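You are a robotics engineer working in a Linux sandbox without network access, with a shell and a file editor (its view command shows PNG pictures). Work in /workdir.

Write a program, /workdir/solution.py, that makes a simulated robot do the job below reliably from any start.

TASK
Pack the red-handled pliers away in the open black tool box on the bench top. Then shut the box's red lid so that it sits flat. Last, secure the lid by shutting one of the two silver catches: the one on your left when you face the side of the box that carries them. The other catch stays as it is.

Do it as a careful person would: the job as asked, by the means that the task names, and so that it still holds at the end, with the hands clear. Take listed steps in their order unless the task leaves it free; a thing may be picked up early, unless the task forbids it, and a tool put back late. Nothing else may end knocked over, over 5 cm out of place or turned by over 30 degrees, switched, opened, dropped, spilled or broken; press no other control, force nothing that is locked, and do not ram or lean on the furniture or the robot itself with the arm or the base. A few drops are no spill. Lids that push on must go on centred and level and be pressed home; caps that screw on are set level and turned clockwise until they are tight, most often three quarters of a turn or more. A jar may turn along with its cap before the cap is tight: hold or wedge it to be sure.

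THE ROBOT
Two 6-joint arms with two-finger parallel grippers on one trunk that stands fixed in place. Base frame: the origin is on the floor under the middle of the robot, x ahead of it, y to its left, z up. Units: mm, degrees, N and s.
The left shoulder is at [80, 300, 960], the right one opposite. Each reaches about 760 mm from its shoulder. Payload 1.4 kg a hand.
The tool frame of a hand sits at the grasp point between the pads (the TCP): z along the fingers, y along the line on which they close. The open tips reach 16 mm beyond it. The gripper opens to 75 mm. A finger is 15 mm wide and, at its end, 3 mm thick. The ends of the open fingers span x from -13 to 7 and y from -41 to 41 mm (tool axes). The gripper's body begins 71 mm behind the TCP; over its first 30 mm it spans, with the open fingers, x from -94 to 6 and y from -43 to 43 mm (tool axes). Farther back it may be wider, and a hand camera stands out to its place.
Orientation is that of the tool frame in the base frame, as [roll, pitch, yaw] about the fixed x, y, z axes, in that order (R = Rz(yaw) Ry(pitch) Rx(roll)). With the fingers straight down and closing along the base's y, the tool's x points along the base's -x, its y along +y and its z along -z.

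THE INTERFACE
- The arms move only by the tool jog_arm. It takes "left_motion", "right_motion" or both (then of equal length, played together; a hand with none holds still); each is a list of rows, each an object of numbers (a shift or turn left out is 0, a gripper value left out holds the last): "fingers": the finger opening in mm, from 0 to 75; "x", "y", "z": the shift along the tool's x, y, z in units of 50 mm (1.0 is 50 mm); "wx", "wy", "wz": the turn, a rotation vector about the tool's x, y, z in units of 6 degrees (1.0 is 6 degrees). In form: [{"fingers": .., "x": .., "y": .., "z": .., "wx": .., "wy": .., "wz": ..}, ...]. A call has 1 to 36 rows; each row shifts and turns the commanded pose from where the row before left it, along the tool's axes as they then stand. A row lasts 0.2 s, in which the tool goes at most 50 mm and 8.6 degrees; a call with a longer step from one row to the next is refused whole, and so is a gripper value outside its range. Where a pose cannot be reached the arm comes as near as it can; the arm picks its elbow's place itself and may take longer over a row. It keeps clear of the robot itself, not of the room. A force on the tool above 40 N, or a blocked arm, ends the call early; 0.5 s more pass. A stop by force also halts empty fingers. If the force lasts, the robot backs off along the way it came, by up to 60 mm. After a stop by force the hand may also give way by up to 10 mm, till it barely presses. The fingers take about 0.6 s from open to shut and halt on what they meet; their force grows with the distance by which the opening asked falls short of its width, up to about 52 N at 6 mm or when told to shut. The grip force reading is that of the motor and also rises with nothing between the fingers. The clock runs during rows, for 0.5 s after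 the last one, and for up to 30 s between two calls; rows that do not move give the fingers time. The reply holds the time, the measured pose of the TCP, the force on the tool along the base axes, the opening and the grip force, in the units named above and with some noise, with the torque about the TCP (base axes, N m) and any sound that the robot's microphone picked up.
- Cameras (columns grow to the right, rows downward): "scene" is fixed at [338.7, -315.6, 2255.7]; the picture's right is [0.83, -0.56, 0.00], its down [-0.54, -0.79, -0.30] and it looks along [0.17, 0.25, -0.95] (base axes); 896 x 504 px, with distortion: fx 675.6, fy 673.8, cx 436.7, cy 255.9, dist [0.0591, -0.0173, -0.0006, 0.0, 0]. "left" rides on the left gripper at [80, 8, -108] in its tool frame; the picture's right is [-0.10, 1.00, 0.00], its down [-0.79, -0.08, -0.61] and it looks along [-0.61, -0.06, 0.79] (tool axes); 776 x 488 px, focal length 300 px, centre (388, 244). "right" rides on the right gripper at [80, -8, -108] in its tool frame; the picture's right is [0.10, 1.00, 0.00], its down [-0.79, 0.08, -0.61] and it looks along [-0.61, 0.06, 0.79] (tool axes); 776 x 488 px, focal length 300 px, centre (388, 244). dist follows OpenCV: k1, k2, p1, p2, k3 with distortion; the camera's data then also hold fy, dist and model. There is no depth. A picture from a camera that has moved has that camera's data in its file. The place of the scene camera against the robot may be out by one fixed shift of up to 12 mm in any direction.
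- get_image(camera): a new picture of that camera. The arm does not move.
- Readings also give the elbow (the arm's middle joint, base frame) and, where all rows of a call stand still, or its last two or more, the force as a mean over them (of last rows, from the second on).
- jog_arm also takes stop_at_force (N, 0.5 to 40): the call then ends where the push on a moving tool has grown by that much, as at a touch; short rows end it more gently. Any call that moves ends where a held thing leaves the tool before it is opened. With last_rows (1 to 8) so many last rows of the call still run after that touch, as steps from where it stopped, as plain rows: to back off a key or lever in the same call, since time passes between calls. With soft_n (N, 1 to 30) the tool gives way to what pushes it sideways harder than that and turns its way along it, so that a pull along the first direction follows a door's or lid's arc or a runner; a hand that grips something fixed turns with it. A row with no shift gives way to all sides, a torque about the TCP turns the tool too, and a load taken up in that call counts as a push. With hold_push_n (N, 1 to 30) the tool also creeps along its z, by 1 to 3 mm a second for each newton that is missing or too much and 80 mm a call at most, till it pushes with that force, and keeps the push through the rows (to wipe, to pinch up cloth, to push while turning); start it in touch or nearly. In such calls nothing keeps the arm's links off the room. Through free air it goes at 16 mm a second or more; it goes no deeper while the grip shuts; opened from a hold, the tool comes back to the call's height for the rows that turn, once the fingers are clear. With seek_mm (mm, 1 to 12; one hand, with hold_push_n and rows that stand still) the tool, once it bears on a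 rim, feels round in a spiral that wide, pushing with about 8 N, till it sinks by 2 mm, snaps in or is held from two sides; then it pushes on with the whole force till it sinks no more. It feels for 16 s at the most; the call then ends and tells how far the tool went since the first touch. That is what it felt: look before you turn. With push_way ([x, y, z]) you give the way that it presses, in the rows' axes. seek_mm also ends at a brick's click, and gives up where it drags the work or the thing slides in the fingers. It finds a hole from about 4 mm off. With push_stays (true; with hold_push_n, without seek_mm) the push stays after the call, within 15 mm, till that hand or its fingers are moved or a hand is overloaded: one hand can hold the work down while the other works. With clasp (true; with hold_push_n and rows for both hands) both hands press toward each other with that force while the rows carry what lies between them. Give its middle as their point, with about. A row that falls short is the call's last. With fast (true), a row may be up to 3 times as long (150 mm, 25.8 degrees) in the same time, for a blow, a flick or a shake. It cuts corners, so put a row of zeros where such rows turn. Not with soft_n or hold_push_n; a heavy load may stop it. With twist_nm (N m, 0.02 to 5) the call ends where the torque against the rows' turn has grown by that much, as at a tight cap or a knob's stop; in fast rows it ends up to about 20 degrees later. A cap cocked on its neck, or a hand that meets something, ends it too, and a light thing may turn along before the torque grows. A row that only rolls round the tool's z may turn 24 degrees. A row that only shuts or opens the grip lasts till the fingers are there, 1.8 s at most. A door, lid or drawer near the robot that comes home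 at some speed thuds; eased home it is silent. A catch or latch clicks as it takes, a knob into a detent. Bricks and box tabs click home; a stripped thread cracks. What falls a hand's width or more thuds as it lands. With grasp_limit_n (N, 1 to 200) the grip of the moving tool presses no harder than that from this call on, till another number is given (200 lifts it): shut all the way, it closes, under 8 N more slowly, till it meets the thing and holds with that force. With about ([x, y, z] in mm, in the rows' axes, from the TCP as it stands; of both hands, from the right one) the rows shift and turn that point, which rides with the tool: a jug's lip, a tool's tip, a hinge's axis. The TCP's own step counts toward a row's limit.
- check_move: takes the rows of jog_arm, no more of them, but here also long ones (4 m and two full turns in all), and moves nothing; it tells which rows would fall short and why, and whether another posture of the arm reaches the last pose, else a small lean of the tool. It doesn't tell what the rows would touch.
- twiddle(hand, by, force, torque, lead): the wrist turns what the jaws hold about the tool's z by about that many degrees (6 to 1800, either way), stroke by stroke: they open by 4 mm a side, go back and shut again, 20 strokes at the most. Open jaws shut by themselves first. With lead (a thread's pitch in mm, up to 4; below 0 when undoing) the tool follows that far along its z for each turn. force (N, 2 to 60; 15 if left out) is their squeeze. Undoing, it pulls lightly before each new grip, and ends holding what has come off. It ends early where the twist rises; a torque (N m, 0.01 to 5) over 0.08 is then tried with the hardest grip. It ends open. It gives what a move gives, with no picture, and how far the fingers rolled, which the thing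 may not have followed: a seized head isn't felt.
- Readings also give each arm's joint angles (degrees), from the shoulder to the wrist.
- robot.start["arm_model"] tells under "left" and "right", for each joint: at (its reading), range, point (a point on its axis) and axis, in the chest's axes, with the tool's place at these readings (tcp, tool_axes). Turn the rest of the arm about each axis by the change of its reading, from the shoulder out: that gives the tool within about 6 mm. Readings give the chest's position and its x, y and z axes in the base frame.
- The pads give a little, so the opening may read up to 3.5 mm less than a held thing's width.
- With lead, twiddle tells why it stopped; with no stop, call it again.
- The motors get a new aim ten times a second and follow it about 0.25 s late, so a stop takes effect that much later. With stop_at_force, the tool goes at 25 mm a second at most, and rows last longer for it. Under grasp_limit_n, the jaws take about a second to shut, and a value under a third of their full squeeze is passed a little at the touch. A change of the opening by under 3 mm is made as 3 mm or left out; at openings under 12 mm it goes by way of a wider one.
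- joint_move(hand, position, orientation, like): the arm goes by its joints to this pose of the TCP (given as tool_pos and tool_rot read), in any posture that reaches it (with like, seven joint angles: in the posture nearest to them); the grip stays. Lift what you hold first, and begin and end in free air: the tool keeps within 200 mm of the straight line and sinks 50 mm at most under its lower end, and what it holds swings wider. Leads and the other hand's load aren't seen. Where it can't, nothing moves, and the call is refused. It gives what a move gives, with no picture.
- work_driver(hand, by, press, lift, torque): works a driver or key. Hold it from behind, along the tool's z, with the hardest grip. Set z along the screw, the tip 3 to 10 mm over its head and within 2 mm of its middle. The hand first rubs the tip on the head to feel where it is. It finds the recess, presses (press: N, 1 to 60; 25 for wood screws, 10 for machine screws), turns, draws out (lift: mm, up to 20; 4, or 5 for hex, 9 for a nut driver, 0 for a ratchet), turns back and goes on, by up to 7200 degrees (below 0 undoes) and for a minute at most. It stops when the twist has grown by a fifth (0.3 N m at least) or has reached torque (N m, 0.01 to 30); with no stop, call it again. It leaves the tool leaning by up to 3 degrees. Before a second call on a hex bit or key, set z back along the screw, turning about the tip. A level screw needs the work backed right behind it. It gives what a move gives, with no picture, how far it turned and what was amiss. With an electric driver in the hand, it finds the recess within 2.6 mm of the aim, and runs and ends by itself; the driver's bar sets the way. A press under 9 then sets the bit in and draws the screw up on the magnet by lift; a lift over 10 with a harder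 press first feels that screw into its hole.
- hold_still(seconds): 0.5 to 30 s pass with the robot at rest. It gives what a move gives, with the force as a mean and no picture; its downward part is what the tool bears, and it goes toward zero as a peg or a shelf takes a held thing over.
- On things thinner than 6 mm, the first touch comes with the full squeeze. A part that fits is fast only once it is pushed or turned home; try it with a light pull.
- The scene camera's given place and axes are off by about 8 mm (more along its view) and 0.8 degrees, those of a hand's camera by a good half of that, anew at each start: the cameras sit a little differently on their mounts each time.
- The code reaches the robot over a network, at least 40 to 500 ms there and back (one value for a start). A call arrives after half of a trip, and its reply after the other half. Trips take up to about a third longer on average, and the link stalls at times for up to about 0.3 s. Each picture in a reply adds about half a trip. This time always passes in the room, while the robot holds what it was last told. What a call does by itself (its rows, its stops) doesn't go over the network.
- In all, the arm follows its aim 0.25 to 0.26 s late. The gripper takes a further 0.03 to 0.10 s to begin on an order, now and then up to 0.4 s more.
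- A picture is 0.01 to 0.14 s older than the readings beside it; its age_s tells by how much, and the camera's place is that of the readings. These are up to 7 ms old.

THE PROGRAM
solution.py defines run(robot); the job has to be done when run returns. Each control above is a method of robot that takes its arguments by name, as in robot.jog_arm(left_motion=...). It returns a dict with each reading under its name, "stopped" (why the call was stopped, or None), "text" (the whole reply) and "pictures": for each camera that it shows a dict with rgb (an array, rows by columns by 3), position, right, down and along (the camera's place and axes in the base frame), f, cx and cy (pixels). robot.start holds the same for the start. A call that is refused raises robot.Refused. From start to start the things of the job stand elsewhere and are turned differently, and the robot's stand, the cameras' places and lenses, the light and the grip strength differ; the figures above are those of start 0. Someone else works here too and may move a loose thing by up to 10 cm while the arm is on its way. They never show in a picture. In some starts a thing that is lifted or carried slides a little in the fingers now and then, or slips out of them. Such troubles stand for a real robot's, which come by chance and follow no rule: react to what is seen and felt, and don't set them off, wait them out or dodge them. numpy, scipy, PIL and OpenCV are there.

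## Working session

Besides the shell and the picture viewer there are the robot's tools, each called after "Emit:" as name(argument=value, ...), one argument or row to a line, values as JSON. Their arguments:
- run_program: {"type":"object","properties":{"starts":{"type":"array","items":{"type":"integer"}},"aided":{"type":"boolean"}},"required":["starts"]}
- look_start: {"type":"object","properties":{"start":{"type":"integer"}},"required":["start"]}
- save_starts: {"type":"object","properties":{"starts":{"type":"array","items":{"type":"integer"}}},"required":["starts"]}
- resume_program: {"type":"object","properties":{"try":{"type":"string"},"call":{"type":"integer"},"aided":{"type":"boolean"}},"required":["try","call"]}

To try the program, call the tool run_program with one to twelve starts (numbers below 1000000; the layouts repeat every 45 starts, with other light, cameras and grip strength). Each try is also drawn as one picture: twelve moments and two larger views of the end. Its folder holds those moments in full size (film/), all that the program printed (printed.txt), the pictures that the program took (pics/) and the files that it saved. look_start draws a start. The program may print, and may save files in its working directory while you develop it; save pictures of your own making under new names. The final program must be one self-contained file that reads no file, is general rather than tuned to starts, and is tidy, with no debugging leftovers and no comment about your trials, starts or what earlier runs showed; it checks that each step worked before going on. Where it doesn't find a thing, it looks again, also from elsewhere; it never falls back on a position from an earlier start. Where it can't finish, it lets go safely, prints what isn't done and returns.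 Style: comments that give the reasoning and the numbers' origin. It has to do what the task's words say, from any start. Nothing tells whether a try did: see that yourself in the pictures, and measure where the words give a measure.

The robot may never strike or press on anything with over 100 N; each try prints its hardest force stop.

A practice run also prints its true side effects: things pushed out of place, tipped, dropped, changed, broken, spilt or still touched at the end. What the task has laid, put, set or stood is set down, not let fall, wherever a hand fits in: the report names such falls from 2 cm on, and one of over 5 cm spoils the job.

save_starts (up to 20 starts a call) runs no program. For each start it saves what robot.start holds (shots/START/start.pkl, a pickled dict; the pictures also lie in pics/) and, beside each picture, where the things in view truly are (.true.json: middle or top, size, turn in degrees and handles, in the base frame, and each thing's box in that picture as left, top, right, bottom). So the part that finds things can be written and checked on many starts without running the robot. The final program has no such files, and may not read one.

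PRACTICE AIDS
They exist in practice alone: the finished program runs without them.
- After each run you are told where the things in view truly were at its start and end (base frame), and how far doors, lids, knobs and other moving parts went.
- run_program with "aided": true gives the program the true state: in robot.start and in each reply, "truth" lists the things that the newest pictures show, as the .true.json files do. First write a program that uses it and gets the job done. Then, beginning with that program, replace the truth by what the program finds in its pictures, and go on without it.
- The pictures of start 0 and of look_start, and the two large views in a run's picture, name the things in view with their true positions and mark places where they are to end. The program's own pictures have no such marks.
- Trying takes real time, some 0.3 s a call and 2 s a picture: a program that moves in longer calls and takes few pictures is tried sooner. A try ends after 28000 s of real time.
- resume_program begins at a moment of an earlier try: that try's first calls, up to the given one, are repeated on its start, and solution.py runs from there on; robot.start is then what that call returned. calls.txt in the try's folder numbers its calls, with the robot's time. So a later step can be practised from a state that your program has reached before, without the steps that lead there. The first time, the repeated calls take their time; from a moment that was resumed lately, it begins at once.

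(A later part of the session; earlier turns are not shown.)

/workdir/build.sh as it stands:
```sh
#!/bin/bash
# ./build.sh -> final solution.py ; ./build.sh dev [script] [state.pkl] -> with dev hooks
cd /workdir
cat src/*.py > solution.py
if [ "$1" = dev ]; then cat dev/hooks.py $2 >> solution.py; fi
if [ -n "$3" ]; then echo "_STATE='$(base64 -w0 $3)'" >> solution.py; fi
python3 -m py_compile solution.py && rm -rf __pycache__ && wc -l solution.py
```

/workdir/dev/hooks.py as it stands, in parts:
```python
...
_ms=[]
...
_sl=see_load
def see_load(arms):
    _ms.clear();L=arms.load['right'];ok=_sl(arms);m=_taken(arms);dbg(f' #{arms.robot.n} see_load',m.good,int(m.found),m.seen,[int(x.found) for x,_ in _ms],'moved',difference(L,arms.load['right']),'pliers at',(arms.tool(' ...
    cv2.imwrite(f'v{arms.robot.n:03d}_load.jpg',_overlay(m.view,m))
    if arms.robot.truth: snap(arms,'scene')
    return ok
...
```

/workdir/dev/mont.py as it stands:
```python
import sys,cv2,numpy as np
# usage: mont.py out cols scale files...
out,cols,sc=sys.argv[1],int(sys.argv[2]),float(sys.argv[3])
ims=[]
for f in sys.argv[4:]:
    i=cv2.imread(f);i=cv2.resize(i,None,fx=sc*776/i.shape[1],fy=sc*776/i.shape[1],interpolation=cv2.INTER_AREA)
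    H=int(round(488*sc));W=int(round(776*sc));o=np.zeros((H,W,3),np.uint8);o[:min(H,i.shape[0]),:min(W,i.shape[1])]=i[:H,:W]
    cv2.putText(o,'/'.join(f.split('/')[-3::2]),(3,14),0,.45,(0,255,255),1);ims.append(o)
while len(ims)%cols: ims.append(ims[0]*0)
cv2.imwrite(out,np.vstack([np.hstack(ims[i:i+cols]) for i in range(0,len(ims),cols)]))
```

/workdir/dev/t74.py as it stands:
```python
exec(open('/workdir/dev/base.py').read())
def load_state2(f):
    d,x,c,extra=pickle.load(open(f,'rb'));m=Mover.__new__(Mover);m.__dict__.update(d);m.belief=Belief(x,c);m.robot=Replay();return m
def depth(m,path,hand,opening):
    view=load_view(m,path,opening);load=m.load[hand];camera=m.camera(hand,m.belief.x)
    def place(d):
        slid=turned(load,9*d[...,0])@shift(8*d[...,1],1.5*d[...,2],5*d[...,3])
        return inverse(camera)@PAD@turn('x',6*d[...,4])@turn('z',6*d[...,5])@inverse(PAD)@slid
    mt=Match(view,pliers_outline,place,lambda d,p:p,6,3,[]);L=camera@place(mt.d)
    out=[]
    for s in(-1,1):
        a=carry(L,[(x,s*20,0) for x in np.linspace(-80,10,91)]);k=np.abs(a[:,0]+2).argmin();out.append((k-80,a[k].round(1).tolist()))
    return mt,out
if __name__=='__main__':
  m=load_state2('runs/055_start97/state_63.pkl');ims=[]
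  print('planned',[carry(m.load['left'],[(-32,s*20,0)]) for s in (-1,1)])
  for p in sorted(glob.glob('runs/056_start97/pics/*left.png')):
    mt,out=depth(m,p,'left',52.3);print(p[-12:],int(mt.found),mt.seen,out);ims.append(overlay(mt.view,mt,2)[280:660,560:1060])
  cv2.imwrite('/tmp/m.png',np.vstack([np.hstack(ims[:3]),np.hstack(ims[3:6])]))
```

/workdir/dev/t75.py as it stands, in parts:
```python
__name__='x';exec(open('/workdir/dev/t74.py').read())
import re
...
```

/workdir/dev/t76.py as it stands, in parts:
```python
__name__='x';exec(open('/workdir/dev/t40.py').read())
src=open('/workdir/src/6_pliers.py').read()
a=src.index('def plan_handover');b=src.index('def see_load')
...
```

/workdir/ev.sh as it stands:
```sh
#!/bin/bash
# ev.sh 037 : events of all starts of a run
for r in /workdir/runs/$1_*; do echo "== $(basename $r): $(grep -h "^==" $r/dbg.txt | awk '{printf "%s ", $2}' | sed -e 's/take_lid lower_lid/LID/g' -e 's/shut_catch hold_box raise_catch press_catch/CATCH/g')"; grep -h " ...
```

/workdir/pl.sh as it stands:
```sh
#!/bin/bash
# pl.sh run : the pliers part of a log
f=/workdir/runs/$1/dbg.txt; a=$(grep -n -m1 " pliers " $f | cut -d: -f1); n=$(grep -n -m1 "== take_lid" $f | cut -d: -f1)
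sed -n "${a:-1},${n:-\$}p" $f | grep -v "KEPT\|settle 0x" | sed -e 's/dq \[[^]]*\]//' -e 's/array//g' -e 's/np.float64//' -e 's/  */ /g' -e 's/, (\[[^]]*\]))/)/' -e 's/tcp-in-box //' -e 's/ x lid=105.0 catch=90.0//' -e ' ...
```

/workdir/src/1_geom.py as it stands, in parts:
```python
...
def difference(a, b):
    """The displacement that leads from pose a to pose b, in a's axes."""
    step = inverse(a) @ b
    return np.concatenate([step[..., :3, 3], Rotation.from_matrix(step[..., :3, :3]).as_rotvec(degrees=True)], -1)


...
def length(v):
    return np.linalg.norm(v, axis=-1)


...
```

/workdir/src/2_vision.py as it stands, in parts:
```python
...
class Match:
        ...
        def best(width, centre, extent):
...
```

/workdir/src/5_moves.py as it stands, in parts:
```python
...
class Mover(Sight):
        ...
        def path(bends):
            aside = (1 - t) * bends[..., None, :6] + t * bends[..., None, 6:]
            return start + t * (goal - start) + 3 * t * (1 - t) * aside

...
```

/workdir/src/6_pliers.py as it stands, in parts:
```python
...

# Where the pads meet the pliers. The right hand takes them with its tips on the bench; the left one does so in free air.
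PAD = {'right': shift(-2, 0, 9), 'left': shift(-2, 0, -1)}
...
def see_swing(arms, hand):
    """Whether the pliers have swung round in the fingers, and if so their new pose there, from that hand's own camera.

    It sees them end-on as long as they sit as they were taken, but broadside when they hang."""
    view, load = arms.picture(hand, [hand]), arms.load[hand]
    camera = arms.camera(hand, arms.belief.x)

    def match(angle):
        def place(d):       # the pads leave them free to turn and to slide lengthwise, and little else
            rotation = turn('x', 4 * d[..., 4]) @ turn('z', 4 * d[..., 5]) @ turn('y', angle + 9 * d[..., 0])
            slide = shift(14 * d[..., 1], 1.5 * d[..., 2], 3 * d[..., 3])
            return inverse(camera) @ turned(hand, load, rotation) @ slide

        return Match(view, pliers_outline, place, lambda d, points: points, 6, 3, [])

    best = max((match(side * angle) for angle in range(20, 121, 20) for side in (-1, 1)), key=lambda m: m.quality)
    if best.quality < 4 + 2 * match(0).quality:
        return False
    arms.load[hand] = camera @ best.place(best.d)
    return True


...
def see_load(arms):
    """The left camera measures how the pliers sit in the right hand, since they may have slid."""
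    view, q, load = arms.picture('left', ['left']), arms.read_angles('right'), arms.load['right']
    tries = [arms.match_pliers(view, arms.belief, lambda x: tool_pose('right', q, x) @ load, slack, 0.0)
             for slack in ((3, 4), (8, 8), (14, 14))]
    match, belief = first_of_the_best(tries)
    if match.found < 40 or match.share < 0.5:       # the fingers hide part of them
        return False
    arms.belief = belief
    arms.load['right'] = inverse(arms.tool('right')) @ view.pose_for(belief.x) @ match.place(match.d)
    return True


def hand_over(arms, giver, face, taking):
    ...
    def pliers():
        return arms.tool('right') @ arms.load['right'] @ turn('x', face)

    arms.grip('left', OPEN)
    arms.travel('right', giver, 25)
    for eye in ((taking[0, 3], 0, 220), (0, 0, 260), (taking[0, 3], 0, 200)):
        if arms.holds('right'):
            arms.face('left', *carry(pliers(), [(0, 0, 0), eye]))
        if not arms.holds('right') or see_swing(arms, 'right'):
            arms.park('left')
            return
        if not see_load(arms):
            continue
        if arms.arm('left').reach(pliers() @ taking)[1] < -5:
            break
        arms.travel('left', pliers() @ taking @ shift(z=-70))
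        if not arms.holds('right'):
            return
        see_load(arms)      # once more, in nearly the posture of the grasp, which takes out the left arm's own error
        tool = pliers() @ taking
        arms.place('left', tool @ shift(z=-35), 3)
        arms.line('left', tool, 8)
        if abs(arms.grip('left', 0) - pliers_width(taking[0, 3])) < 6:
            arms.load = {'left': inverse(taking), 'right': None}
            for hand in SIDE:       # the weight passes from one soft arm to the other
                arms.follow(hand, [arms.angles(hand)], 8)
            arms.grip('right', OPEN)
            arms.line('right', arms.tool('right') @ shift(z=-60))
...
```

Emit:
run_program(
  starts=[97,136,141,142,143,154,138,145],
  aided=true,
)

```text
start 97: the program ran to its end; ended at 319 s after 139 calls; force stops 0; side effects: none; picture: runs/057_start97/film.png
truly, at the start (base frame, mm): pliers middle [759.0, -294.0, 868.0], turned 150.0 degrees; tool box top [717.0, 66.0, 863.0], turned -9.0 degrees; tool box lid middle [746.0, 239.0, 1078.0], turned to 105.0 degrees (shut 0.0, open 105.0); tool box left catch middle [583.0, -57.0, 939.0], turned to 90.0 degrees (shut 0.0, open 90.0); rubber mallet middle [600.0, 400.0, 889.0], turned -80.0 degrees; oily hose clamp middle [630.0, -526.0, 866.0], turned 0.0 degrees; tool box middle [717.0, 66.0, 921.0], turned -9.0 degrees; oily hose clamp middle [630.0, -656.0, 866.0], turned 0.0 degrees; vice screw bar middle [415.0, 750.0, 906.0], turned to -0.0 degrees (shut 0.0, open 200.0)
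truly, at the end (base frame, mm): tool box lid middle [716.0, 63.0, 1026.0], turned to -0.0 degrees (shut 0.0, open 105.0); tool box left catch middle [587.0, -34.0, 986.0], turned to 0.0 degrees (shut 0.0, open 90.0); rubber mallet middle [600.0, 400.0, 889.0], turned -80.0 degrees; oily hose clamp middle [630.0, -526.0, 866.0], turned 0.0 degrees; vice screw bar middle [415.0, 750.0, 906.0], turned to -0.0 degrees (shut 0.0, open 200.0)
truly, parts that move: tool box lid turns from 0 (shut) to 105 (open) degrees: 105 at the start, -0 to 105 on the way, -0 at the end; tool box left catch turns from 0 (shut) to 90 (open) degrees: 90 at the start, -0 to 90 on the way, 0 at the end; vice screw bar turns from 0 (shut) to 200 (open) degrees: -0 at the start, -0 to -0 on the way, -0 at the end; vice jaw slides from 0 (shut) to 80 (open) mm: -0 at the start, -0 to -0 on the way, -0 at the end; tool box right catch turns from 0 (shut) to 90 (open) degrees: 90 at the start, 90 to 90 on the way, 90 at the end; ultrasonic bath timer knob turns from 0 (shut) to 270 (open) degrees: 0 at the start, 0 to 0 on the way, 0 at the end

start 136: the program ran to its end; ended at 419 s after 165 calls; force stops 0; side effects: none; picture: runs/057_start136/film.png
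truly, at the start (base frame, mm): pliers middle [684.0, -76.0, 868.0], turned 1.0 degrees; tool box top [708.0, 163.0, 863.0], turned 2.0 degrees; tool box lid middle [701.0, 338.0, 1078.0], turned to 105.0 degrees (shut 0.0, open 105.0); tool box left catch middle [602.0, 15.0, 939.0], turned to 90.0 degrees (shut 0.0, open 90.0); oily hose clamp middle [630.0, -376.0, 866.0], turned 0.0 degrees; oily hose clamp middle [630.0, -506.0, 866.0], turned 0.0 degrees; rubber mallet middle [600.0, 550.0, 889.0], turned -80.0 degrees; greasy bearing middle [550.0, -650.0, 866.0], turned 0.0 degrees; tool box middle [708.0, 163.0, 921.0], turned 2.0 degrees
truly, at the end (base frame, mm): tool box lid middle [708.0, 159.0, 1026.0], turned to -0.0 degrees (shut 0.0, open 105.0); tool box left catch middle [601.0, 38.0, 986.0], turned to 0.0 degrees (shut 0.0, open 90.0); rubber mallet middle [600.0, 550.0, 889.0], turned -80.0 degrees; oily hose clamp middle [630.0, -376.0, 866.0], turned 0.0 degrees; oily hose clamp middle [630.0, -506.0, 866.0], turned 0.0 degrees; greasy bearing middle [550.0, -650.0, 866.0], turned 0.0 degrees
truly, parts that move: tool box lid turns from 0 (shut) to 105 (open) degrees: 105 at the start, -0 to 105 on the way, -0 at the end; tool box left catch turns from 0 (shut) to 90 (open) degrees: 90 at the start, -0 to 90 on the way, 0 at the end; tool box right catch turns from 0 (shut) to 90 (open) degrees: 90 at the start, 90 to 90 on the way, 90 at the end

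start 141: the program ran to its end; ended at 306 s after 130 calls; force stops 0; side effects: none; picture: runs/057_start141/film.png
truly, at the start (base frame, mm): pliers middle [634.0, -146.0, 868.0], turned -62.0 degrees; tool box top [720.0, 82.0, 863.0], turned -6.0 degrees; tool box lid middle [738.0, 257.0, 1078.0], turned to 105.0 degrees (shut 0.0, open 105.0); tool box left catch middle [594.0, -49.0, 939.0], turned to 90.0 degrees (shut 0.0, open 90.0); oily hose clamp middle [680.0, -476.0, 866.0], turned 0.0 degrees; rubber mallet middle [650.0, 450.0, 889.0], turned -80.0 degrees; oily hose clamp middle [680.0, -606.0, 866.0], turned 0.0 degrees
truly, at the end (base frame, mm): tool box lid middle [720.0, 78.0, 1026.0], turned to -0.0 degrees (shut 0.0, open 105.0); tool box left catch middle [596.0, -26.0, 986.0], turned to 0.0 degrees (shut 0.0, open 90.0); rubber mallet middle [650.0, 450.0, 889.0], turned -80.0 degrees
truly, parts that move: tool box lid turns from 0 (shut) to 105 (open) degrees: 105 at the start, -0 to 105 on the way, -0 at the end; tool box left catch turns from 0 (shut) to 90 (open) degrees: 90 at the start, -0 to 90 on the way, 0 at the end; tool box right catch turns from 0 (shut) to 90 (open) degrees: 90 at the start, 90 to 90 on the way, 90 at the end

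start 142: the program ran to its end; ended at 345 s after 138 calls; force stops 0; side effects: none; picture: runs/057_start142/film.png
truly, at the start (base frame, mm): pliers middle [759.0, -294.0, 868.0], turned 150.0 degrees; tool box top [717.0, 66.0, 863.0], turned -9.0 degrees; tool box lid middle [746.0, 239.0, 1078.0], turned to 105.0 degrees (shut 0.0, open 105.0); tool box left catch middle [583.0, -57.0, 939.0], turned to 90.0 degrees (shut 0.0, open 90.0); rubber mallet middle [600.0, 400.0, 889.0], turned -80.0 degrees; oily hose clamp middle [630.0, -526.0, 866.0], turned 0.0 degrees; tool box middle [717.0, 66.0, 921.0], turned -9.0 degrees; oily hose clamp middle [630.0, -656.0, 866.0], turned 0.0 degrees
truly, at the end (base frame, mm): tool box lid middle [716.0, 63.0, 1026.0], turned to -0.0 degrees (shut 0.0, open 105.0); tool box left catch middle [586.0, -33.0, 986.0], turned to 0.0 degrees (shut 0.0, open 90.0); rubber mallet middle [600.0, 400.0, 889.0], turned -80.0 degrees; oily hose clamp middle [630.0, -526.0, 866.0], turned 0.0 degrees; vice screw bar middle [415.0, 750.0, 906.0], turned to -0.0 degrees (shut 0.0, open 200.0)
truly, parts that move: tool box lid turns from 0 (shut) to 105 (open) degrees: 105 at the start, -0 to 105 on the way, -0 at the end; tool box left catch turns from 0 (shut) to 90 (open) degrees: 90 at the start, -0 to 90 on the way, 0 at the end; vice jaw slides from 0 (shut) to 80 (open) mm: -0 at the start, -0 to -0 on the way, -0 at the end; vice screw bar turns from 0 (shut) to 200 (open) degrees: -0 at the start, -0 to -0 on the way, -0 at the end; tool box right catch turns from 0 (shut) to 90 (open) degrees: 90 at the start, 90 to 90 on the way, 90 at the end; ultrasonic bath timer knob turns from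 0 (shut) to 270 (open) degrees: 0 at the start, 0 to 0 on the way, 0 at the end

start 143: the program ran to its end; ended at 322 s after 131 calls; force stops 0; side effects: none; picture: runs/057_start143/film.png
truly, at the start (base frame, mm): pliers middle [748.0, -181.0, 868.0], turned -82.0 degrees; tool box top [697.0, 152.0, 863.0], turned 1.0 degrees; tool box lid middle [693.0, 327.0, 1078.0], turned to 105.0 degrees (shut 0.0, open 105.0); tool box left catch middle [589.0, 6.0, 939.0], turned to 90.0 degrees (shut 0.0, open 90.0); oily hose clamp middle [680.0, -426.0, 866.0], turned 0.0 degrees; rubber mallet middle [650.0, 500.0, 889.0], turned -80.0 degrees; oily hose clamp middle [680.0, -556.0, 866.0], turned 0.0 degrees; tool box middle [697.0, 152.0, 921.0], turned 1.0 degrees; greasy bearing middle [600.0, -700.0, 866.0], turned 0.0 degrees
truly, at the end (base frame, mm): tool box lid middle [693.0, 149.0, 1026.0], turned to -0.0 degrees (shut 0.0, open 105.0); tool box left catch middle [583.0, 31.0, 986.0], turned to 0.0 degrees (shut 0.0, open 90.0); rubber mallet middle [650.0, 500.0, 889.0], turned -80.0 degrees; oily hose clamp middle [680.0, -426.0, 866.0], turned 0.0 degrees
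truly, parts that move: tool box lid turns from 0 (shut) to 105 (open) degrees: 105 at the start, -0 to 105 on the way, -0 at the end; tool box left catch turns from 0 (shut) to 90 (open) degrees: 90 at the start, -0 to 90 on the way, 0 at the end; tool box right catch turns from 0 (shut) to 90 (open) degrees: 90 at the start, 90 to 90 on the way, 90 at the end; ultrasonic bath timer knob turns from 0 (shut) to 270 (open) degrees: 0 at the start, 0 to 0 on the way, 0 at the end; ultrasonic bath power button slides from 0 (shut) to 2 (open) mm: -0 at the start, -0 to -0 on the way, -0 at the end

start 154: the program ran to its end; ended at 341 s after 132 calls; force stops 0; side effects: none; picture: runs/057_start154/film.png
truly, at the start (base frame, mm): pliers middle [759.0, -187.0, 868.0], turned 122.0 degrees; tool box top [682.0, 131.0, 863.0], turned 22.0 degrees; tool box lid middle [617.0, 294.0, 1078.0], turned to 105.0 degrees (shut 0.0, open 105.0); tool box left catch middle [630.0, -43.0, 939.0], turned to 90.0 degrees (shut 0.0, open 90.0); oily hose clamp middle [630.0, -376.0, 866.0], turned 0.0 degrees; oily hose clamp middle [630.0, -506.0, 866.0], turned 0.0 degrees; rubber mallet middle [600.0, 550.0, 889.0], turned -80.0 degrees; tool box middle [682.0, 131.0, 921.0], turned 22.0 degrees
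truly, at the end (base frame, mm): tool box lid middle [684.0, 127.0, 1026.0], turned to -0.0 degrees (shut 0.0, open 105.0); tool box left catch middle [622.0, -22.0, 986.0], turned to 0.0 degrees (shut 0.0, open 90.0); rubber mallet middle [600.0, 550.0, 889.0], turned -80.0 degrees; oily hose clamp middle [630.0, -376.0, 866.0], turned 0.0 degrees; oily hose clamp middle [630.0, -506.0, 866.0], turned 0.0 degrees; greasy bearing middle [550.0, -650.0, 866.0], turned 0.0 degrees
truly, parts that move: tool box lid turns from 0 (shut) to 105 (open) degrees: 105 at the start, -0 to 105 on the way, -0 at the end; tool box left catch turns from 0 (shut) to 90 (open) degrees: 90 at the start, -0 to 90 on the way, 0 at the end; tool box right catch turns from 0 (shut) to 90 (open) degrees: 90 at the start, 90 to 90 on the way, 90 at the end; ultrasonic bath timer knob turns from 0 (shut) to 270 (open) degrees: 0 at the start, 0 to 0 on the way, 0 at the end; ultrasonic bath power button slides from 0 (shut) to 2 (open) mm: -0 at the start, -0 to -0 on the way, -0 at the end

start 138: the program ran to its end; ended at 290 s after 125 calls; force stops 0; side effects: none; picture: runs/057_start138/film.png
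truly, at the start (base frame, mm): pliers middle [578.0, -325.0, 868.0], turned 29.0 degrees; tool box top [668.0, 122.0, 863.0], turned -12.0 degrees; tool box lid middle [704.0, 294.0, 1078.0], turned to 105.0 degrees (shut 0.0, open 105.0); tool box left catch middle [529.0, 5.0, 939.0], turned to 90.0 degrees (shut 0.0, open 90.0); oily hose clamp middle [630.0, -476.0, 866.0], turned 0.0 degrees; rubber mallet middle [600.0, 450.0, 889.0], turned -80.0 degrees; oily hose clamp middle [630.0, -606.0, 866.0], turned 0.0 degrees; tool box middle [668.0, 122.0, 921.0], turned -12.0 degrees; tool box right catch middle [748.0, -41.0, 939.0], turned to 90.0 degrees (shut 0.0, open 90.0)
truly, at the end (base frame, mm): tool box lid middle [667.0, 119.0, 1026.0], turned to -0.0 degrees (shut 0.0, open 105.0); tool box left catch middle [533.0, 28.0, 986.0], turned to 0.0 degrees (shut 0.0, open 90.0); rubber mallet middle [600.0, 450.0, 889.0], turned -80.0 degrees; oily hose clamp middle [630.0, -476.0, 866.0], turned 0.0 degrees
truly, parts that move: tool box lid turns from 0 (shut) to 105 (open) degrees: 105 at the start, -0 to 105 on the way, -0 at the end; tool box left catch turns from 0 (shut) to 90 (open) degrees: 90 at the start, -0 to 90 on the way, 0 at the end; tool box right catch turns from 0 (shut) to 90 (open) degrees: 90 at the start, 90 to 90 on the way, 90 at the end; vice jaw slides from 0 (shut) to 80 (open) mm: -0 at the start, -0 to -0 on the way, -0 at the end; vice screw bar turns from 0 (shut) to 200 (open) degrees: -0 at the start, -0 to -0 on the way, -0 at the end; ultrasonic bath timer knob turns from 0 (shut) to 270 (open) degrees: 0 at the start, 0 to 0 on the way, 0 at the end; spray bottle trigger turns from 0 (shut) to 20 (open) degrees: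 -0 at the start, -0 to -0 on the way, -0 at the end; ultrasonic bath power button slides from 0 (shut) to 2 (open) mm: -0 at the start, -0 to -0 on the way, -0 at the end

start 145: the program ran to its end; ended at 323 s after 132 calls; force stops 0; side effects: none; picture: runs/057_start145/film.png
truly, at the start (base frame, mm): pliers middle [708.0, -305.0, 868.0], turned -65.0 degrees; tool box top [710.0, 127.0, 863.0], turned 0.0 degrees; tool box lid middle [710.0, 302.0, 1078.0], turned to 105.0 degrees (shut 0.0, open 105.0); tool box left catch middle [598.0, -16.0, 939.0], turned to 90.0 degrees (shut 0.0, open 90.0); oily hose clamp middle [680.0, -476.0, 866.0], turned 0.0 degrees; rubber mallet middle [650.0, 450.0, 889.0], turned -80.0 degrees; oily hose clamp middle [680.0, -606.0, 866.0], turned 0.0 degrees; tool box middle [710.0, 127.0, 921.0], turned 0.0 degrees
truly, at the end (base frame, mm): tool box lid middle [710.0, 123.0, 1026.0], turned to -0.0 degrees (shut 0.0, open 105.0); tool box left catch middle [598.0, 7.0, 986.0], turned to 0.0 degrees (shut 0.0, open 90.0); rubber mallet middle [650.0, 450.0, 889.0], turned -80.0 degrees
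truly, parts that move: tool box lid turns from 0 (shut) to 105 (open) degrees: 105 at the start, -0 to 105 on the way, -0 at the end; tool box left catch turns from 0 (shut) to 90 (open) degrees: 90 at the start, -0 to 90 on the way, 0 at the end; vice jaw slides from 0 (shut) to 80 (open) mm: -0 at the start, -0 to -0 on the way, -0 at the end; vice screw bar turns from 0 (shut) to 200 (open) degrees: -0 at the start, -0 to -0 on the way, -0 at the end; tool box right catch turns from 0 (shut) to 90 (open) degrees: 90 at the start, 90 to 90 on the way, 90 at the end; ultrasonic bath timer knob turns from 0 (shut) to 270 (open) degrees: 0 at the start, 0 to 0 on the way, 0 at the end
```

```bash
cd /workdir && ./ev.sh 057; grep -h "see_load" runs/057_*/dbg.txt | cut -c1-150; python3 dev/t75.py '057'
```

```text
== 057_start136: nudge pick_up hand_over hand_over nudge pick_up hand_over lay_down LID CATCH 
   #53 ['right']  stopped in row 19 (right hand): the held thing left the tool ['heard: thud']
 #119 pliers True (62, 92) tries 16 [632.9 170.8 338.2] 0 [([644.0, 177.0, 872.0], -21.0)]
== 057_start138: pick_up pick_up hand_over lay_down LID CATCH 
   #115 ['left', 'right']  stopped in row 8 (left hand): the arm was blocked ['heard: click']
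 #76 pliers True (68, 92) tries 16 [683.3 127.8 332.1] 0 [([678.0, 129.0, 872.0], -27.0)]
== 057_start141: nudge pick_up hand_over lay_down LID CATCH 
 #84 pliers True (61, 92) tries 16 [679.2 105.1 151.8] 0 [([668.0, 103.0, 872.0], 153.0)]
== 057_start142: nudge pick_up hand_over lay_down LID CATCH 
   #128 ['left', 'right']  stopped in row 8 (left hand): the arm was blocked ['heard: click']
 #86 pliers True (64, 92) tries 16 [ 666.9   29.8 -171. ] 0 [([670.0, 29.0, 872.0], -170.0)]
== 057_start143: nudge pick_up hand_over lay_down LID CATCH 
 #84 pliers True (76, 92) tries 8 [641.2 155.1 181.1] 0 [([648.0, 156.0, 872.0], -178.0)]
== 057_start145: nudge pick_up hand_over lay_down LID CATCH 
   #122 ['left', 'right']  stopped in row 8 (right hand): the arm was blocked ['heard: click']
 #83 pliers True (68, 92) tries 16 [ 754.1  115.  -161.1] 0 [([746.0, 117.0, 872.0], -160.0)]
== 057_start154: nudge pick_up hand_over lay_down LID CATCH 
   #122 ['left', 'right']  stopped in row 7 (right hand): the arm was blocked ['heard: click']
 #82 pliers True (58, 92) tries 16 [624.8 122.6 173.5] 0 [([624.0, 129.0, 872.0], 177.0)]
== 057_start97: nudge pick_up hand_over hand_over lay_down LID CATCH 
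 #90 pliers True (71, 92) tries 16 [669.1  91.7 149.4] 0 [([672.0, 95.0, 872.0], 151.0)]
 #88 see_load True 68 91 [68, 69, 66] moved [ 1.9  0.4 -0.1 -0.4  1.  -1.4] pliers at [ 631.1  -31.2 1071.8]
 #91 see_load True 51 75 [51, 49, 45] moved [ 0.3  0.2 -1.6 -0.3 -0.5  0.5] pliers at [ 630.9  -28.3 1072.8]
 #45 see_load True 67 92 [67, 69, 72] moved [-0.4 -1.  -0.5  0.4 -0.7  0.4] pliers at [ 646.1 -133.7 1016.6]
 #48 see_load True 70 92 [70, 70, 70] moved [ 1.2 -0.4 -1.1 -1.4 -3.6  0.3] pliers at [ 647.1 -131.3 1015.3]
 #49 see_load True 64 92 [64, 61, 61] moved [ 0.4 -1.8 -0.2 -0.1  0.2 -2.3] pliers at [ 586.3 -194.5 1069.8]
 #52 see_load False 55 92 [47, 55, 57] moved [-4.8 -1.3 -5.9  1.   1.1 -0.2] pliers at [ 590.8 -188.3 1071.3]
 #52 see_load True 55 80 [55, 57, 57] moved [ 1.6 -1.2 -0.1 -0.   1.1 -2. ] pliers at [ 608.7  -65.6 1073.6]
 #55 see_load True 60 92 [54, 60, 61] moved [-4.7 -0.5 -1.8  1.8 -0.2  1.8] pliers at [ 613.2  -63.3 1074.6]
 #49 see_load True 59 87 [59, 60, 57] moved [ 1.1  0.4 -0.2 -0.3  0.6 -2.4] pliers at [ 634.8  -82.8 1063.9]
 #52 see_load True 62 92 [53, 52, 62] moved [-10.4   1.   -6.8   1.8  -0.1  -0.7] pliers at [ 644.7  -74.9 1063.9]
 #52 see_load True 69 92 [69, 70, 71] moved [-0.4 -2.8  0.7  0.2 -0.7 -1.4] pliers at [ 594.3 -158.8  980.2]
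 #55 see_load True 67 92 [67, 66, 66] moved [-0.  -0.9 -0.4  0.2 -0.8  0.1] pliers at [ 595.2 -159.1  979.9]
 #50 see_load True 66 88 [66, 66, 69] moved [ 0.8 -1.2 -0.   0.4  0.8 -1. ] pliers at [ 645.3 -127.3 1084.1]
 #53 see_load True 62 92 [62, 64, 67] moved [-1.  -0.6 -1.1 -0.4 -1.6 -1.6] pliers at [ 646.3 -125.3 1084.8]
 #59 see_load True 73 92 [73, 73, 73] moved [-0.4  0.2  0.1  1.2  0.9 -1.8] pliers at [ 662.1  -26.6 1083.6]
 #62 see_load True 68 92 [62, 68, 68] moved [-3.5  1.4 -2.4  0.9  2.1  0.5] pliers at [ 664.3  -22.5 1082.3]
057_start136 left x 48 fit 42 50 plan z -1 seen z 2 2 turn -1
057_start138 left x -33 fit 32 72 plan z -1 seen z -1 -2 turn -1
057_start141 left x -31 fit 22 66 plan z -1 seen z -5 -5 turn -1
057_start142 left x -31 fit 24 60 plan z -1 seen z -7 -6 turn -0
057_start143 left x -31 fit 29 60 plan z -1 seen z -5 -7 turn -4
057_start145 left x 50 fit 17 35 plan z -1 seen z 2 0 turn -0
057_start154 left x -31 fit 20 60 plan z -1 seen z 1 2 turn 11
057_start97 left x -31 fit 24 59 plan z -1 seen z -5 -17 turn 5
```

```bash
cd /workdir && ./pl.sh 057_start97 170 | sed -n '18,80p'; ls runs/057_start97/*.jpg runs/057_start143/*load*.jpg runs/057_start141/*load*.jpg; python3 dev/mont.py /tmp/m.png 2 1 runs/057_start143/v049_load.jpg runs/057_start143/v052_load.jpg runs/057_start97/v059_load.jpg runs/057_start97/v062_load.jpg
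```

```text
== pick_up #35 [ 49. 180. 43. -10.]
 #36 grip right ((50.03483231421357),) {} -> 50.2 0.1
 #37 t=96 r to [ 681.2 -305.6 910.7] err [-4.6 -0.7 -2.5] F [-3.7, -1, 0.1] w 50.2 
 #38 look right True (40, 41) tries 1 box [712.2 56.4 -10.1] moved [-0.2 0.3 -0.7] [-0.3 -0.3 -0.2 -2.1 1. 0.2] [-20. -3.6 -0.3]
 #38 pliers True (73, 92) tries 17 [ 747.6 -309.6 172.7] 1 [([753, -293, 868], 173)]
 #39 t=100 r to [ 680.3 -304. 910.7] err [-2.6 0.8 -2. ] F [3.1, -0.3, 0.6] w 50.2 
 #43 settle 4x err [-4.6 -0.3 -7.2]
 #44 t=108 r to [ 691.4 -303.3 873.1] err [ 0.2 -0.8 10.4] F [-2, 0.2, 1.2] w 50.2 
 #45 t=110 r to [ 691.6 -304.1 883.6] err [-0.7 0. -1. ] F [-0.6, 0.4, 3.7] w 50.2 ('push', [0, 0, -2])
 #46 grip right (0,) {} -> 23.7 54.1
 #47 t=114 r to [ 680.3 -304. 910.7] err [ -5.2 -0.9 -13.2] F [4, -0.3, -3.5] w 23.7 
 #48 truth pliers@[738, -291, 881]/175.0/3 ol box@[717, 66, 921]/-9.0/0
 plan_landing right -0.7 points 1 steep 2 tilt [53, 53]
== hand_over #48 180 
 #49 grip left (75,) {} -> 75 0.0
 #50 t=121 r to [ 583.6 -96.1 1105.8] err [ 1.9 -1.6 -8.2] F [7.9, 0.1, -0.9] w 22.7 
 #51 t=126 l to [ 593.9 20.5 1131.8] err [-1.6 1.8 1.2] F [-6.9, 2.1, -3.4] w 75 
 #52 see_swing right True best 12 22 as is 0 0 moved [-2.7 -0.1 0.1 -0.6 -4.8 1.1]
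 #53 t=132 l to [ 270. 340. 1010.] err [-0.8 -1.2 -1. ] F [4.8, -1.5, 2.8] w 75 
 #54 truth pliers@[638, -56, 1093]/-157.0/82 ol box@[717, 66, 921]/-9.0/0
 plan_landing right -1.3 points 1 steep 1 tilt [55, 55]
== hand_over #54 180 
 #55 grip left (75,) {} -> 75 0.0
 #56 t=139 r to [ 615.6 -54.6 1078.8] err [-2.5 0.7 1.7] F [-13.4, -2, -1.5] w 22.7 
 #57 t=144 l to [ 600.2 41.9 1116.7] err [-0.4 0.5 0.6] F [-5.5, 2.1, -2.5] w 75 
 #58 see_swing right False best 6 27 as is 0 0 moved [ 0. -0. -0. -0. 0. -0.]
 #59 see_load True 73 92 [73, 73, 73] moved [-0.4 0.2 0.1 1.2 0.9 -1.8] pliers at [ 662.1 -26.6 1083.6]
 #60 truth pliers@[665, -15, 1087]/-159.0/92 ol box@[717, 66, 921]/-9.0/0
 #61 t=151 l to [ 630.2 16.2 1085.4] err [-0.4 0.9 -1.9] F [-8.1, 2.8, -0.4] w 75 
 #62 see_load True 68 92 [62, 68, 68] moved [-3.5 1.4 -2.4 0.9 2.1 0.5] pliers at [ 664.3 -22.5 1082.3]
 #63 truth pliers@[665, -15, 1087]/-159.0/92 ol box@[717, 66, 921]/-9.0/0
 #64 t=154 l to [ 664.2 3.7 1083.1] err [-0.9 -0.4 1.7] F [-12, 3.4, -0.6] w 75 
 #65 t=156 l to [ 694.3 -14.1 1083. ] err [0.1 2.1 2.1] F [-6.9, 3.4, -0.4] w 75 
 #66 grip left (0,) {} -> 54.2 53.7
 #67 t=160 l to [ 694.8 -12. 1084.8] err [0.3 0.1 2. ] F [-3.8, 1.2, -2] w 54.2 
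 #68 t=161 r to [ 613.3 -52.7 1081.3] err [-0.3 0.3 -0.3] F [-0.9, -0.8, 0.9] w 22.7 
 #69 grip right (75,) {} -> 74.7 0.1
 #70 t=166 r to [ 587.4 -106.2 1076. ] err [ 0.5 2.2 -5.5] F [5.9, 1.2, -1] w 74.7 
 #71 t=171 r to [ 270. -340. 1010.] err [-1.7 1.7 0.6] F [3.4, 0, 0.7] w 74.7 
 #72 truth pliers@[665, -15, 1088]/-159.0/92 ol box@[717, 66, 921]/-9.0/0
 plan_landing left 22.2 points 1 steep 8 tilt [52, 52]
== lay_down #72 left 
 plan_landing left 22.2 points 1 steep 8 tilt [52, 52]
 #73 t=178 l to [ 686.6 67.7 1110.1] err [-1.3 -1. 0.7] F [-7, 3.5, -5] w 54.1 
 #74 see_swing left False best 21 68 as is 20 66 moved [ 0. 0. 0. -0. 0. -0.]
 #75 look left True (41, 71) tries 1 box [712.2 56.5 -10. ] moved [ 0. -1.9 -2.1] [ 0.3 -0. 0. 1.9 -1.2 1.7] [ 3.3 -0.5 -0.3]
 #76 t=182 l to [ 686.6 67.9 1110.1] err [-1. -1.2 -0.4] F [-6.7, 2.3, -3.5] w 54.1 
 #77 t=184 l to [ 694.2 66.1 1067.8] err [-0.9 -0.7 3.7] F [-6, 2.3, -4.3] w 54.1 
 #78 t=186 l to [ 699.2 65.3 1025.1] err [0.3 0.1 8.2] F [7.8, -3.4, 1.7] w 54.1 
 #79 t=188 l to [701.6 65.6 982.3] err [0.1 0. 6.6] F [1.8, -0.4, 0.3] w 54.1 
 #80 t=190 l to [701.4 66.9 939.7] err [ 1.7 -0. 5.4] F [-5.5, 2.5, -2.5] w 54.1 
 #81 t=191 l to [698.7 69.3 897.3] err [0.7 0.5 4.9] F [-3.3, 1.8, -1.6] w 54.1 
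 #82 t=194 l to [697.2 70.3 883.9] err [ 3. -1.2 9.1] F [-15.3, 7.2, -1.8] w 54.1 
 #83 t=196 l to [700.2 69.1 893. ] err [-0.3 0.5 -2.9] F [5.9, -1.5, 4] w 54.1 ('push', [0, 0, -4])
 #84 grip left (0, 2) {} -> 54.7 6.0
 #85 t=198 l to [697.2 70.3 883.9] err [2.7 0.4 6. ] F [-5.9, 3.4, 1.5] w 54.7 ('push', [0, 0, -3])
 #86 grip left (72.1,) {} -> 71.7 0.2
 #87 t=206 l to [ 686.6 67.9 1110.1] err [ 1.7 -1.4 -8.1] F [7.6, -4, 2.7] w 71.8 
 #88 truth pliers@[672, 95, 872]/151.0/179 ol box@[717, 66, 921]/-9.0/0
 #89 t=211 l to [ 532.6 49.8 1081.3] err [ 2. 1.2 -6.6] F [4.9, -3.9, 1.8] w 71.8 
 #90 look left True (68, 89) tries 1 box [712.4 56.7 -10. ] moved [-2.5 0. 2.3] [ 0.3 -0.1 0. 2. -0.9 2. ] [ 1.5 -0.5 1.2]
 #90 pliers True (71, 92) tries 16 [669.1 91.7 149.4] 0 [([672, 95, 872], 151)]
 #91 t=218 l to [ 414.9 164.6 1149.7] err [-0.2 0.2 -4.3] F [-2.1, 0, -2.8] w 71.8 
runs/057_start141/v049_load.jpg
runs/057_start141/v052_load.jpg
runs/057_start143/v049_load.jpg
runs/057_start143/v052_load.jpg
runs/057_start97/v001_scene.jpg
runs/057_start97/v004_scene.jpg
runs/057_start97/v008_left.jpg
runs/057_start97/v010_left.jpg
runs/057_start97/v012_left.jpg
runs/057_start97/v016_right.jpg
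runs/057_start97/v018_right.jpg
runs/057_start97/v020_right.jpg
runs/057_start97/v022_pliers.jpg
runs/057_start97/v022_scene.jpg
runs/057_start97/v024_pliers.jpg
runs/057_start97/v024_right.jpg
runs/057_start97/v033_snap_scene.jpg
runs/057_start97/v035_pliers.jpg
runs/057_start97/v035_right.jpg
runs/057_start97/v038_pliers.jpg
runs/057_start97/v038_right.jpg
runs/057_start97/v048_snap_scene.jpg
runs/057_start97/v052_swing.jpg
runs/057_start97/v054_snap_scene.jpg
runs/057_start97/v058_swing.jpg
runs/057_start97/v059_load.jpg
runs/057_start97/v060_snap_scene.jpg
runs/057_start97/v062_load.jpg
runs/057_start97/v063_snap_scene.jpg
runs/057_start97/v072_snap_scene.jpg
runs/057_start97/v074_swing.jpg
runs/057_start97/v075_left.jpg
runs/057_start97/v088_snap_scene.jpg
runs/057_start97/v090_left.jpg
runs/057_start97/v090_pliers.jpg
runs/057_start97/v092_left.jpg
runs/057_start97/v093_lid.jpg
runs/057_start97/v096_left.jpg
runs/057_start97/v102_snap_scene.jpg
runs/057_start97/v108_snap_scene.jpg
runs/057_start97/v110_left.jpg
runs/057_start97/v111_lid.jpg
runs/057_start97/v114_left.jpg
runs/057_start97/v117_snap_scene.jpg
runs/057_start97/v120_right.jpg
runs/057_start97/v124_snap_scene.jpg
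runs/057_start97/v132_snap_scene.jpg
runs/057_start97/v133_snap_scene.jpg
```

View /tmp/m.png

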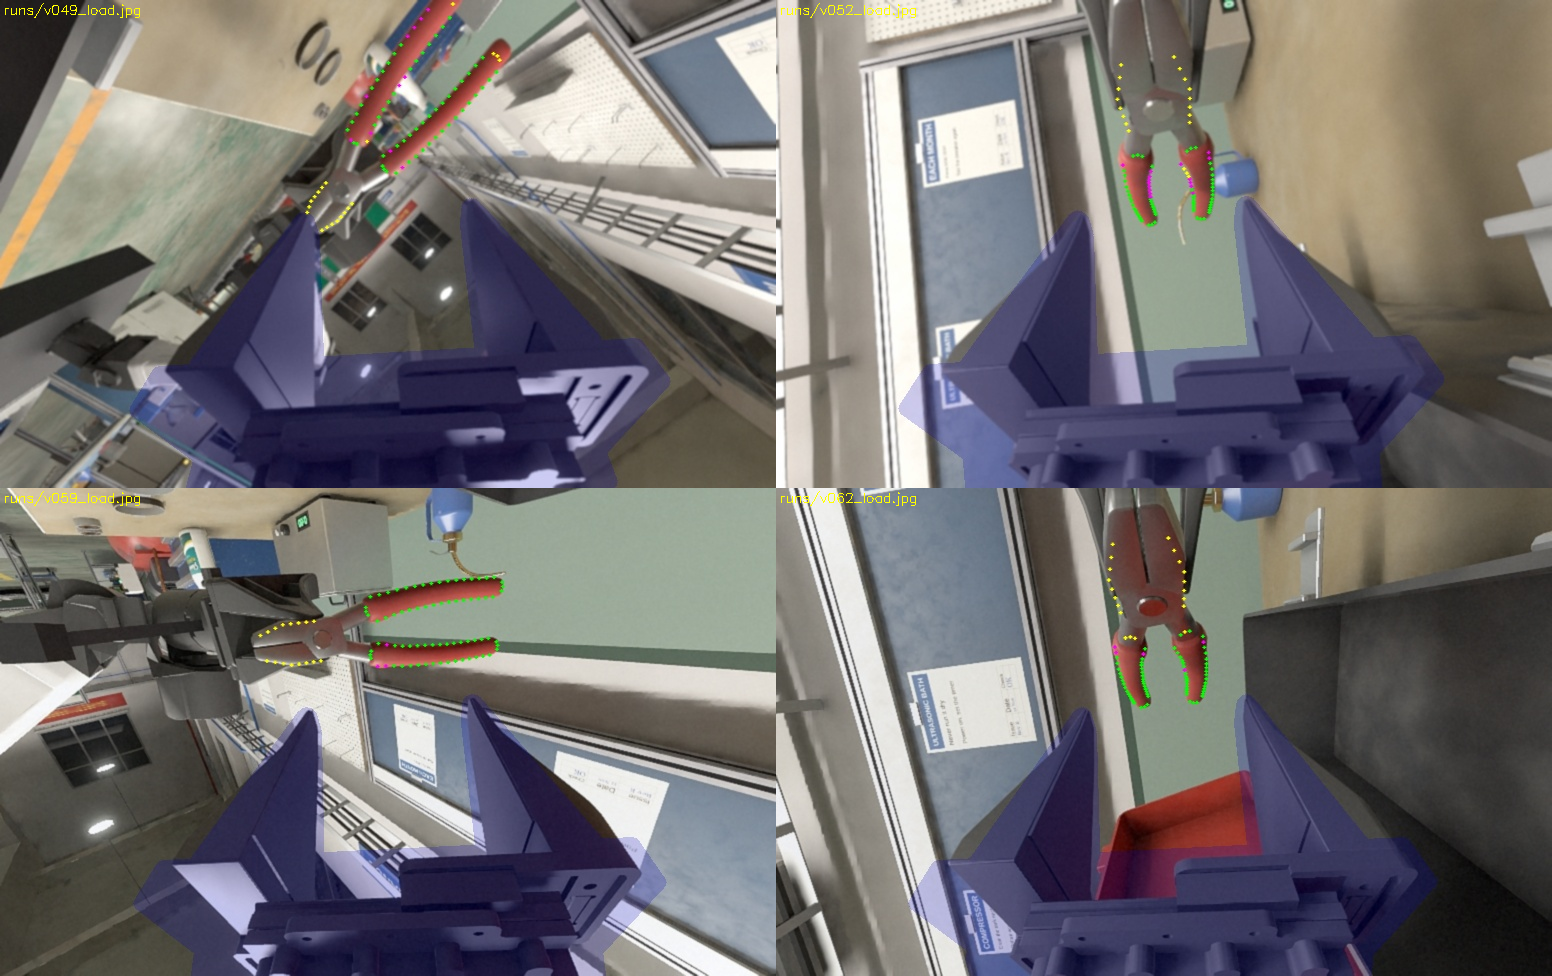

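```bash
cd /workdir && cat > /tmp/e.py <<'EOF'
import sys;sys.path.insert(0,'/workdir/dev');from sub import *
f='src/6_pliers.py'
sub(f,'''def see_load(arms):
    """The left camera measures how the pliers sit in the right hand, since they may have slid."""
''','''def see_load(arms, *slacks):
    """The left camera measures how the pliers sit in the right hand, where they may have slid by any of these slacks."""
''')
sub(f,"""slack, 0.0)
             for slack in ((3, 4), (8, 8), (14, 14))]""","""slack, 0.0)
             for slack in slacks]""")
sub(f,"        if not see_load(arms):\n","        if not see_load(arms, (3, 4), (8, 8), (14, 14)):\n")
sub(f,"        see_load(arms)      # once more, in nearly the posture of the grasp, which takes out the left arm's own error\n",
"        see_load(arms, (3, 4))      # seen from the posture of the grasp, the left arm's own error drops out\n")
sub('dev/hooks.py',"def see_load(arms):\n    _ms.clear();L=arms.load['right'];ok=_sl(arms)","def see_load(arms,*a):\n    _ms.clear();L=arms.load['right'];ok=_sl(arms,*a)")
EOF
python3 /tmp/e.py; awk 'length>120{print FILENAME": "FNR": "length}' src/*.py; cat dev/sim.py | head -60
```

```text
src/6_pliers.py: 5: 121
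src/6_pliers.py: 346: 121
# kinematic dry run of solution.py: rows move an ideal arm; pictures are the start's
import sys,os,pickle,json,time,numpy as np
os.makedirs('/tmp/dry',exist_ok=True);os.chdir('/tmp/dry');open('dbg.txt','w')
exec(open('/workdir/solution.py').read())
class Dry:
    Refused=RuntimeError
    def __init__(s,n):
        s.start=pickle.load(open(f'/workdir/shots/{n}/start.pkl','rb'));s.start['truth']=json.load(open(f'/workdir/shots/{n}/pics/000_scene.true.json'))['things'];s.r=dict(s.start,stopped=None,text='');s.n=0
    def T(s,h):
        T=shift(*s.r[h+'_tool_pos']);T[:3,:3]=Rotation.from_euler('xyz',s.r[h+'_tool_rot'],degrees=True).as_matrix();return T
    def jog_arm(s,**k):
        s.n+=1;assert s.n<3000
        for h in SIDE:
            T=s.T(h);rows=k.get(h+'_motion',[]);assert len(rows)<=36
            for r in rows:
                d=np.array([r.get(a,0) for a in('x','y','z','wx','wy','wz')])*(50,50,50,6,6,6);assert length(d[:3])<=50 and length(d[3:])<=8.6,d
                T=T@displacement(d);s.r[h+'_width']=r.get('fingers',s.r[h+'_width'])
            s.r[h+'_tool_pos']=T[:3,3].tolist();s.r[h+'_tool_rot']=Rotation.from_matrix(T[:3,:3]).as_euler('xyz',degrees=True).tolist();s.r['clock']+=.2*len(rows)
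        return dict(s.r)
    def joint_move(s,**k): return dict(s.r)
    def hold_still(s,**k): return dict(s.r)
    def check_move(s,**k): return dict(s.r)
    def get_image(s,camera):
        s.n+=1;assert s.n<3000;p=dict(s.start['pictures'][camera])
        if camera in SIDE:
            T0=shift(*s.start[camera+'_tool_pos']);T0[:3,:3]=Rotation.from_euler('xyz',s.start[camera+'_tool_rot'],degrees=True).as_matrix()
            C=s.T(camera)@inverse(T0)@given_pose(p);p.update(position=C[:3,3],right=C[:3,0],down=C[:3,1],along=C[:3,2],rgb=0*p['rgb']+100)
        return dict(pictures={camera:p},stopped=None,text='')
Mover.calibrate=lambda s,h:None
def _g(s,h,o,f=200):
    s.jog({h:[{"fingers":float(o)}]})
    import inspect
    names=[fr.function for fr in inspect.stack()[:5]]
    if o==0 and 'take_lid' in names: s.jog({h:[{'fingers':55.}]});return 55
    if o==0:
        fr=inspect.stack()[1];L=fr.frame.f_locals
        if fr.function=='pick_up': o=pliers_width(L['plan'][0])
        if fr.function=='hand_over': o=pliers_width(L['taking'][0,3])
        if o: s.jog({h:[{"fingers":float(o)}]})
    return o
def _fp(s,view,inside=False):
    if not s.pliers_known:
        t=[t for t in s.robot.start['truth'] if t['name']=='pliers'][0];s.belief.x[PLIERS]=(*t['centre'][:2],t['yaw'])
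    s.pliers_known=True;return True
Mover.find_pliers=_fp
_pc=press_catch
def press_catch(a,p): _pc(a,p);a.clicked=True
def _fl(s,c): return True
Mover.grip=_g
_f0=Rig.follow
Rig.follow=lambda s,h,p,pace=30,push=None,**k:_f0(s,h,p,pace,(0,0,0),**k)
PLIERS_WEIGHT=0*PLIERS_WEIGHT
Rig.settle=lambda s,*a,**k:None
Mover.fit_lid=lambda s,c:True
see_load=lambda a:True
for n in sys.argv[1:]:
    t=time.time();run(Dry(int(n)));print(n,'dry ok',round(time.time()-t,1))
import hashlib
print('log hash',hashlib.md5(open('dbg.txt','rb').read()).hexdigest())
```

```bash
cd /workdir && cat > /tmp/e.py <<'EOF'
import sys;sys.path.insert(0,'/workdir/dev');from sub import *
f='src/6_pliers.py'
sub(f,"# Where the pads meet the pliers. The right hand takes them with its tips on the bench; the left one does so in free air.",
"# Where the pads meet the pliers: the right hand takes them with its tips on the bench, the left one in free air.")
sub(f,"The left camera measures how the pliers sit in the right hand, where they may have slid by any of these slacks.",
"The left camera measures how the pliers sit in the right hand, allowing for a slide by any of these slacks.")
sub(f,"""    if best.quality < 4 + 2 * match(0).quality:
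        return False
    arms.load[hand] = camera @ best.place(best.d)
""","""    seen = camera @ best.place(best.d)
    if best.quality < 4 + 2 * match(0).quality or length(difference(load, seen)[3:]) < 10:
        return False
    arms.load[hand] = seen
""")
sub('dev/sim.py',"see_load=lambda a:True","see_load=lambda *a:True")
EOF
python3 /tmp/e.py; awk 'length>120{print FILENAME": "FNR": "length}' src/*.py; ./build.sh dev && timeout 500 python3 dev/sim.py 7 2 2>&1 | tail -5; grep -h "see_swing.* True" runs/0[45]*/dbg.txt | cut -c1-140
```

```text
1993 solution.py
7 dry ok 25.9
2 dry ok 26.5
log hash 11c4a899d259a38dadfaeddaab704ea0
 #24 see_swing right True best 16 39 as is 0 23 moved [  -2.8    0.5    2.3   -3.7 -100.5    0.1]
 #90 see_swing left True best 34 66 as is 18 75 moved [   6.6   -1.    -5.9   -0.8 -102.3    0.2]
 #156 see_swing left True best 40 73 as is 18 61 moved [-13.8   0.7  -7.8  -0.5  44.7  -0.1]
 #3 see_swing left True best 35 66 as is 20 72 moved [   4.3   -0.9   -4.7   -0.9 -101.3   -0.2]
 #45 see_swing right True best 29 71 as is 2 36 moved [ -3.6  -0.1   1.5   1.7 -36.    1.8]
 #48 see_swing right True best 11 24 as is 0 0 moved [-4.5  0.   1.8 -2.3  0.4 -1.6]
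 #75 see_swing right True best 44 78 as is 0 0 moved [  2.2  -0.3  -2.8  -0.5 -48.1   0.2]
 #37 see_swing right True best 27 71 as is 0 23 moved [  0.5  -0.   -0.4  -0.8 -36.5  -1. ]
 #142 see_swing right True best 17 36 as is 5 25 moved [-3.9  0.4  0.9 -1.3 -8.3 -1.7]
 #98 see_swing right True best 25 69 as is 0 22 moved [ -0.5  -0.1   0.5  -0.1 -33.8  -0.2]
 #54 see_swing right True best 24 74 as is 2 31 moved [  1.    0.1  -2.   -0.6 -35.2   0.3]
 #49 see_swing right True best 38 78 as is 23 77 moved [-10.8   0.9   4.9  -3.3   0.9  -1.5]
 #52 see_swing right True best 12 22 as is 0 0 moved [-2.7 -0.1  0.1 -0.6 -4.8  1.1]
```

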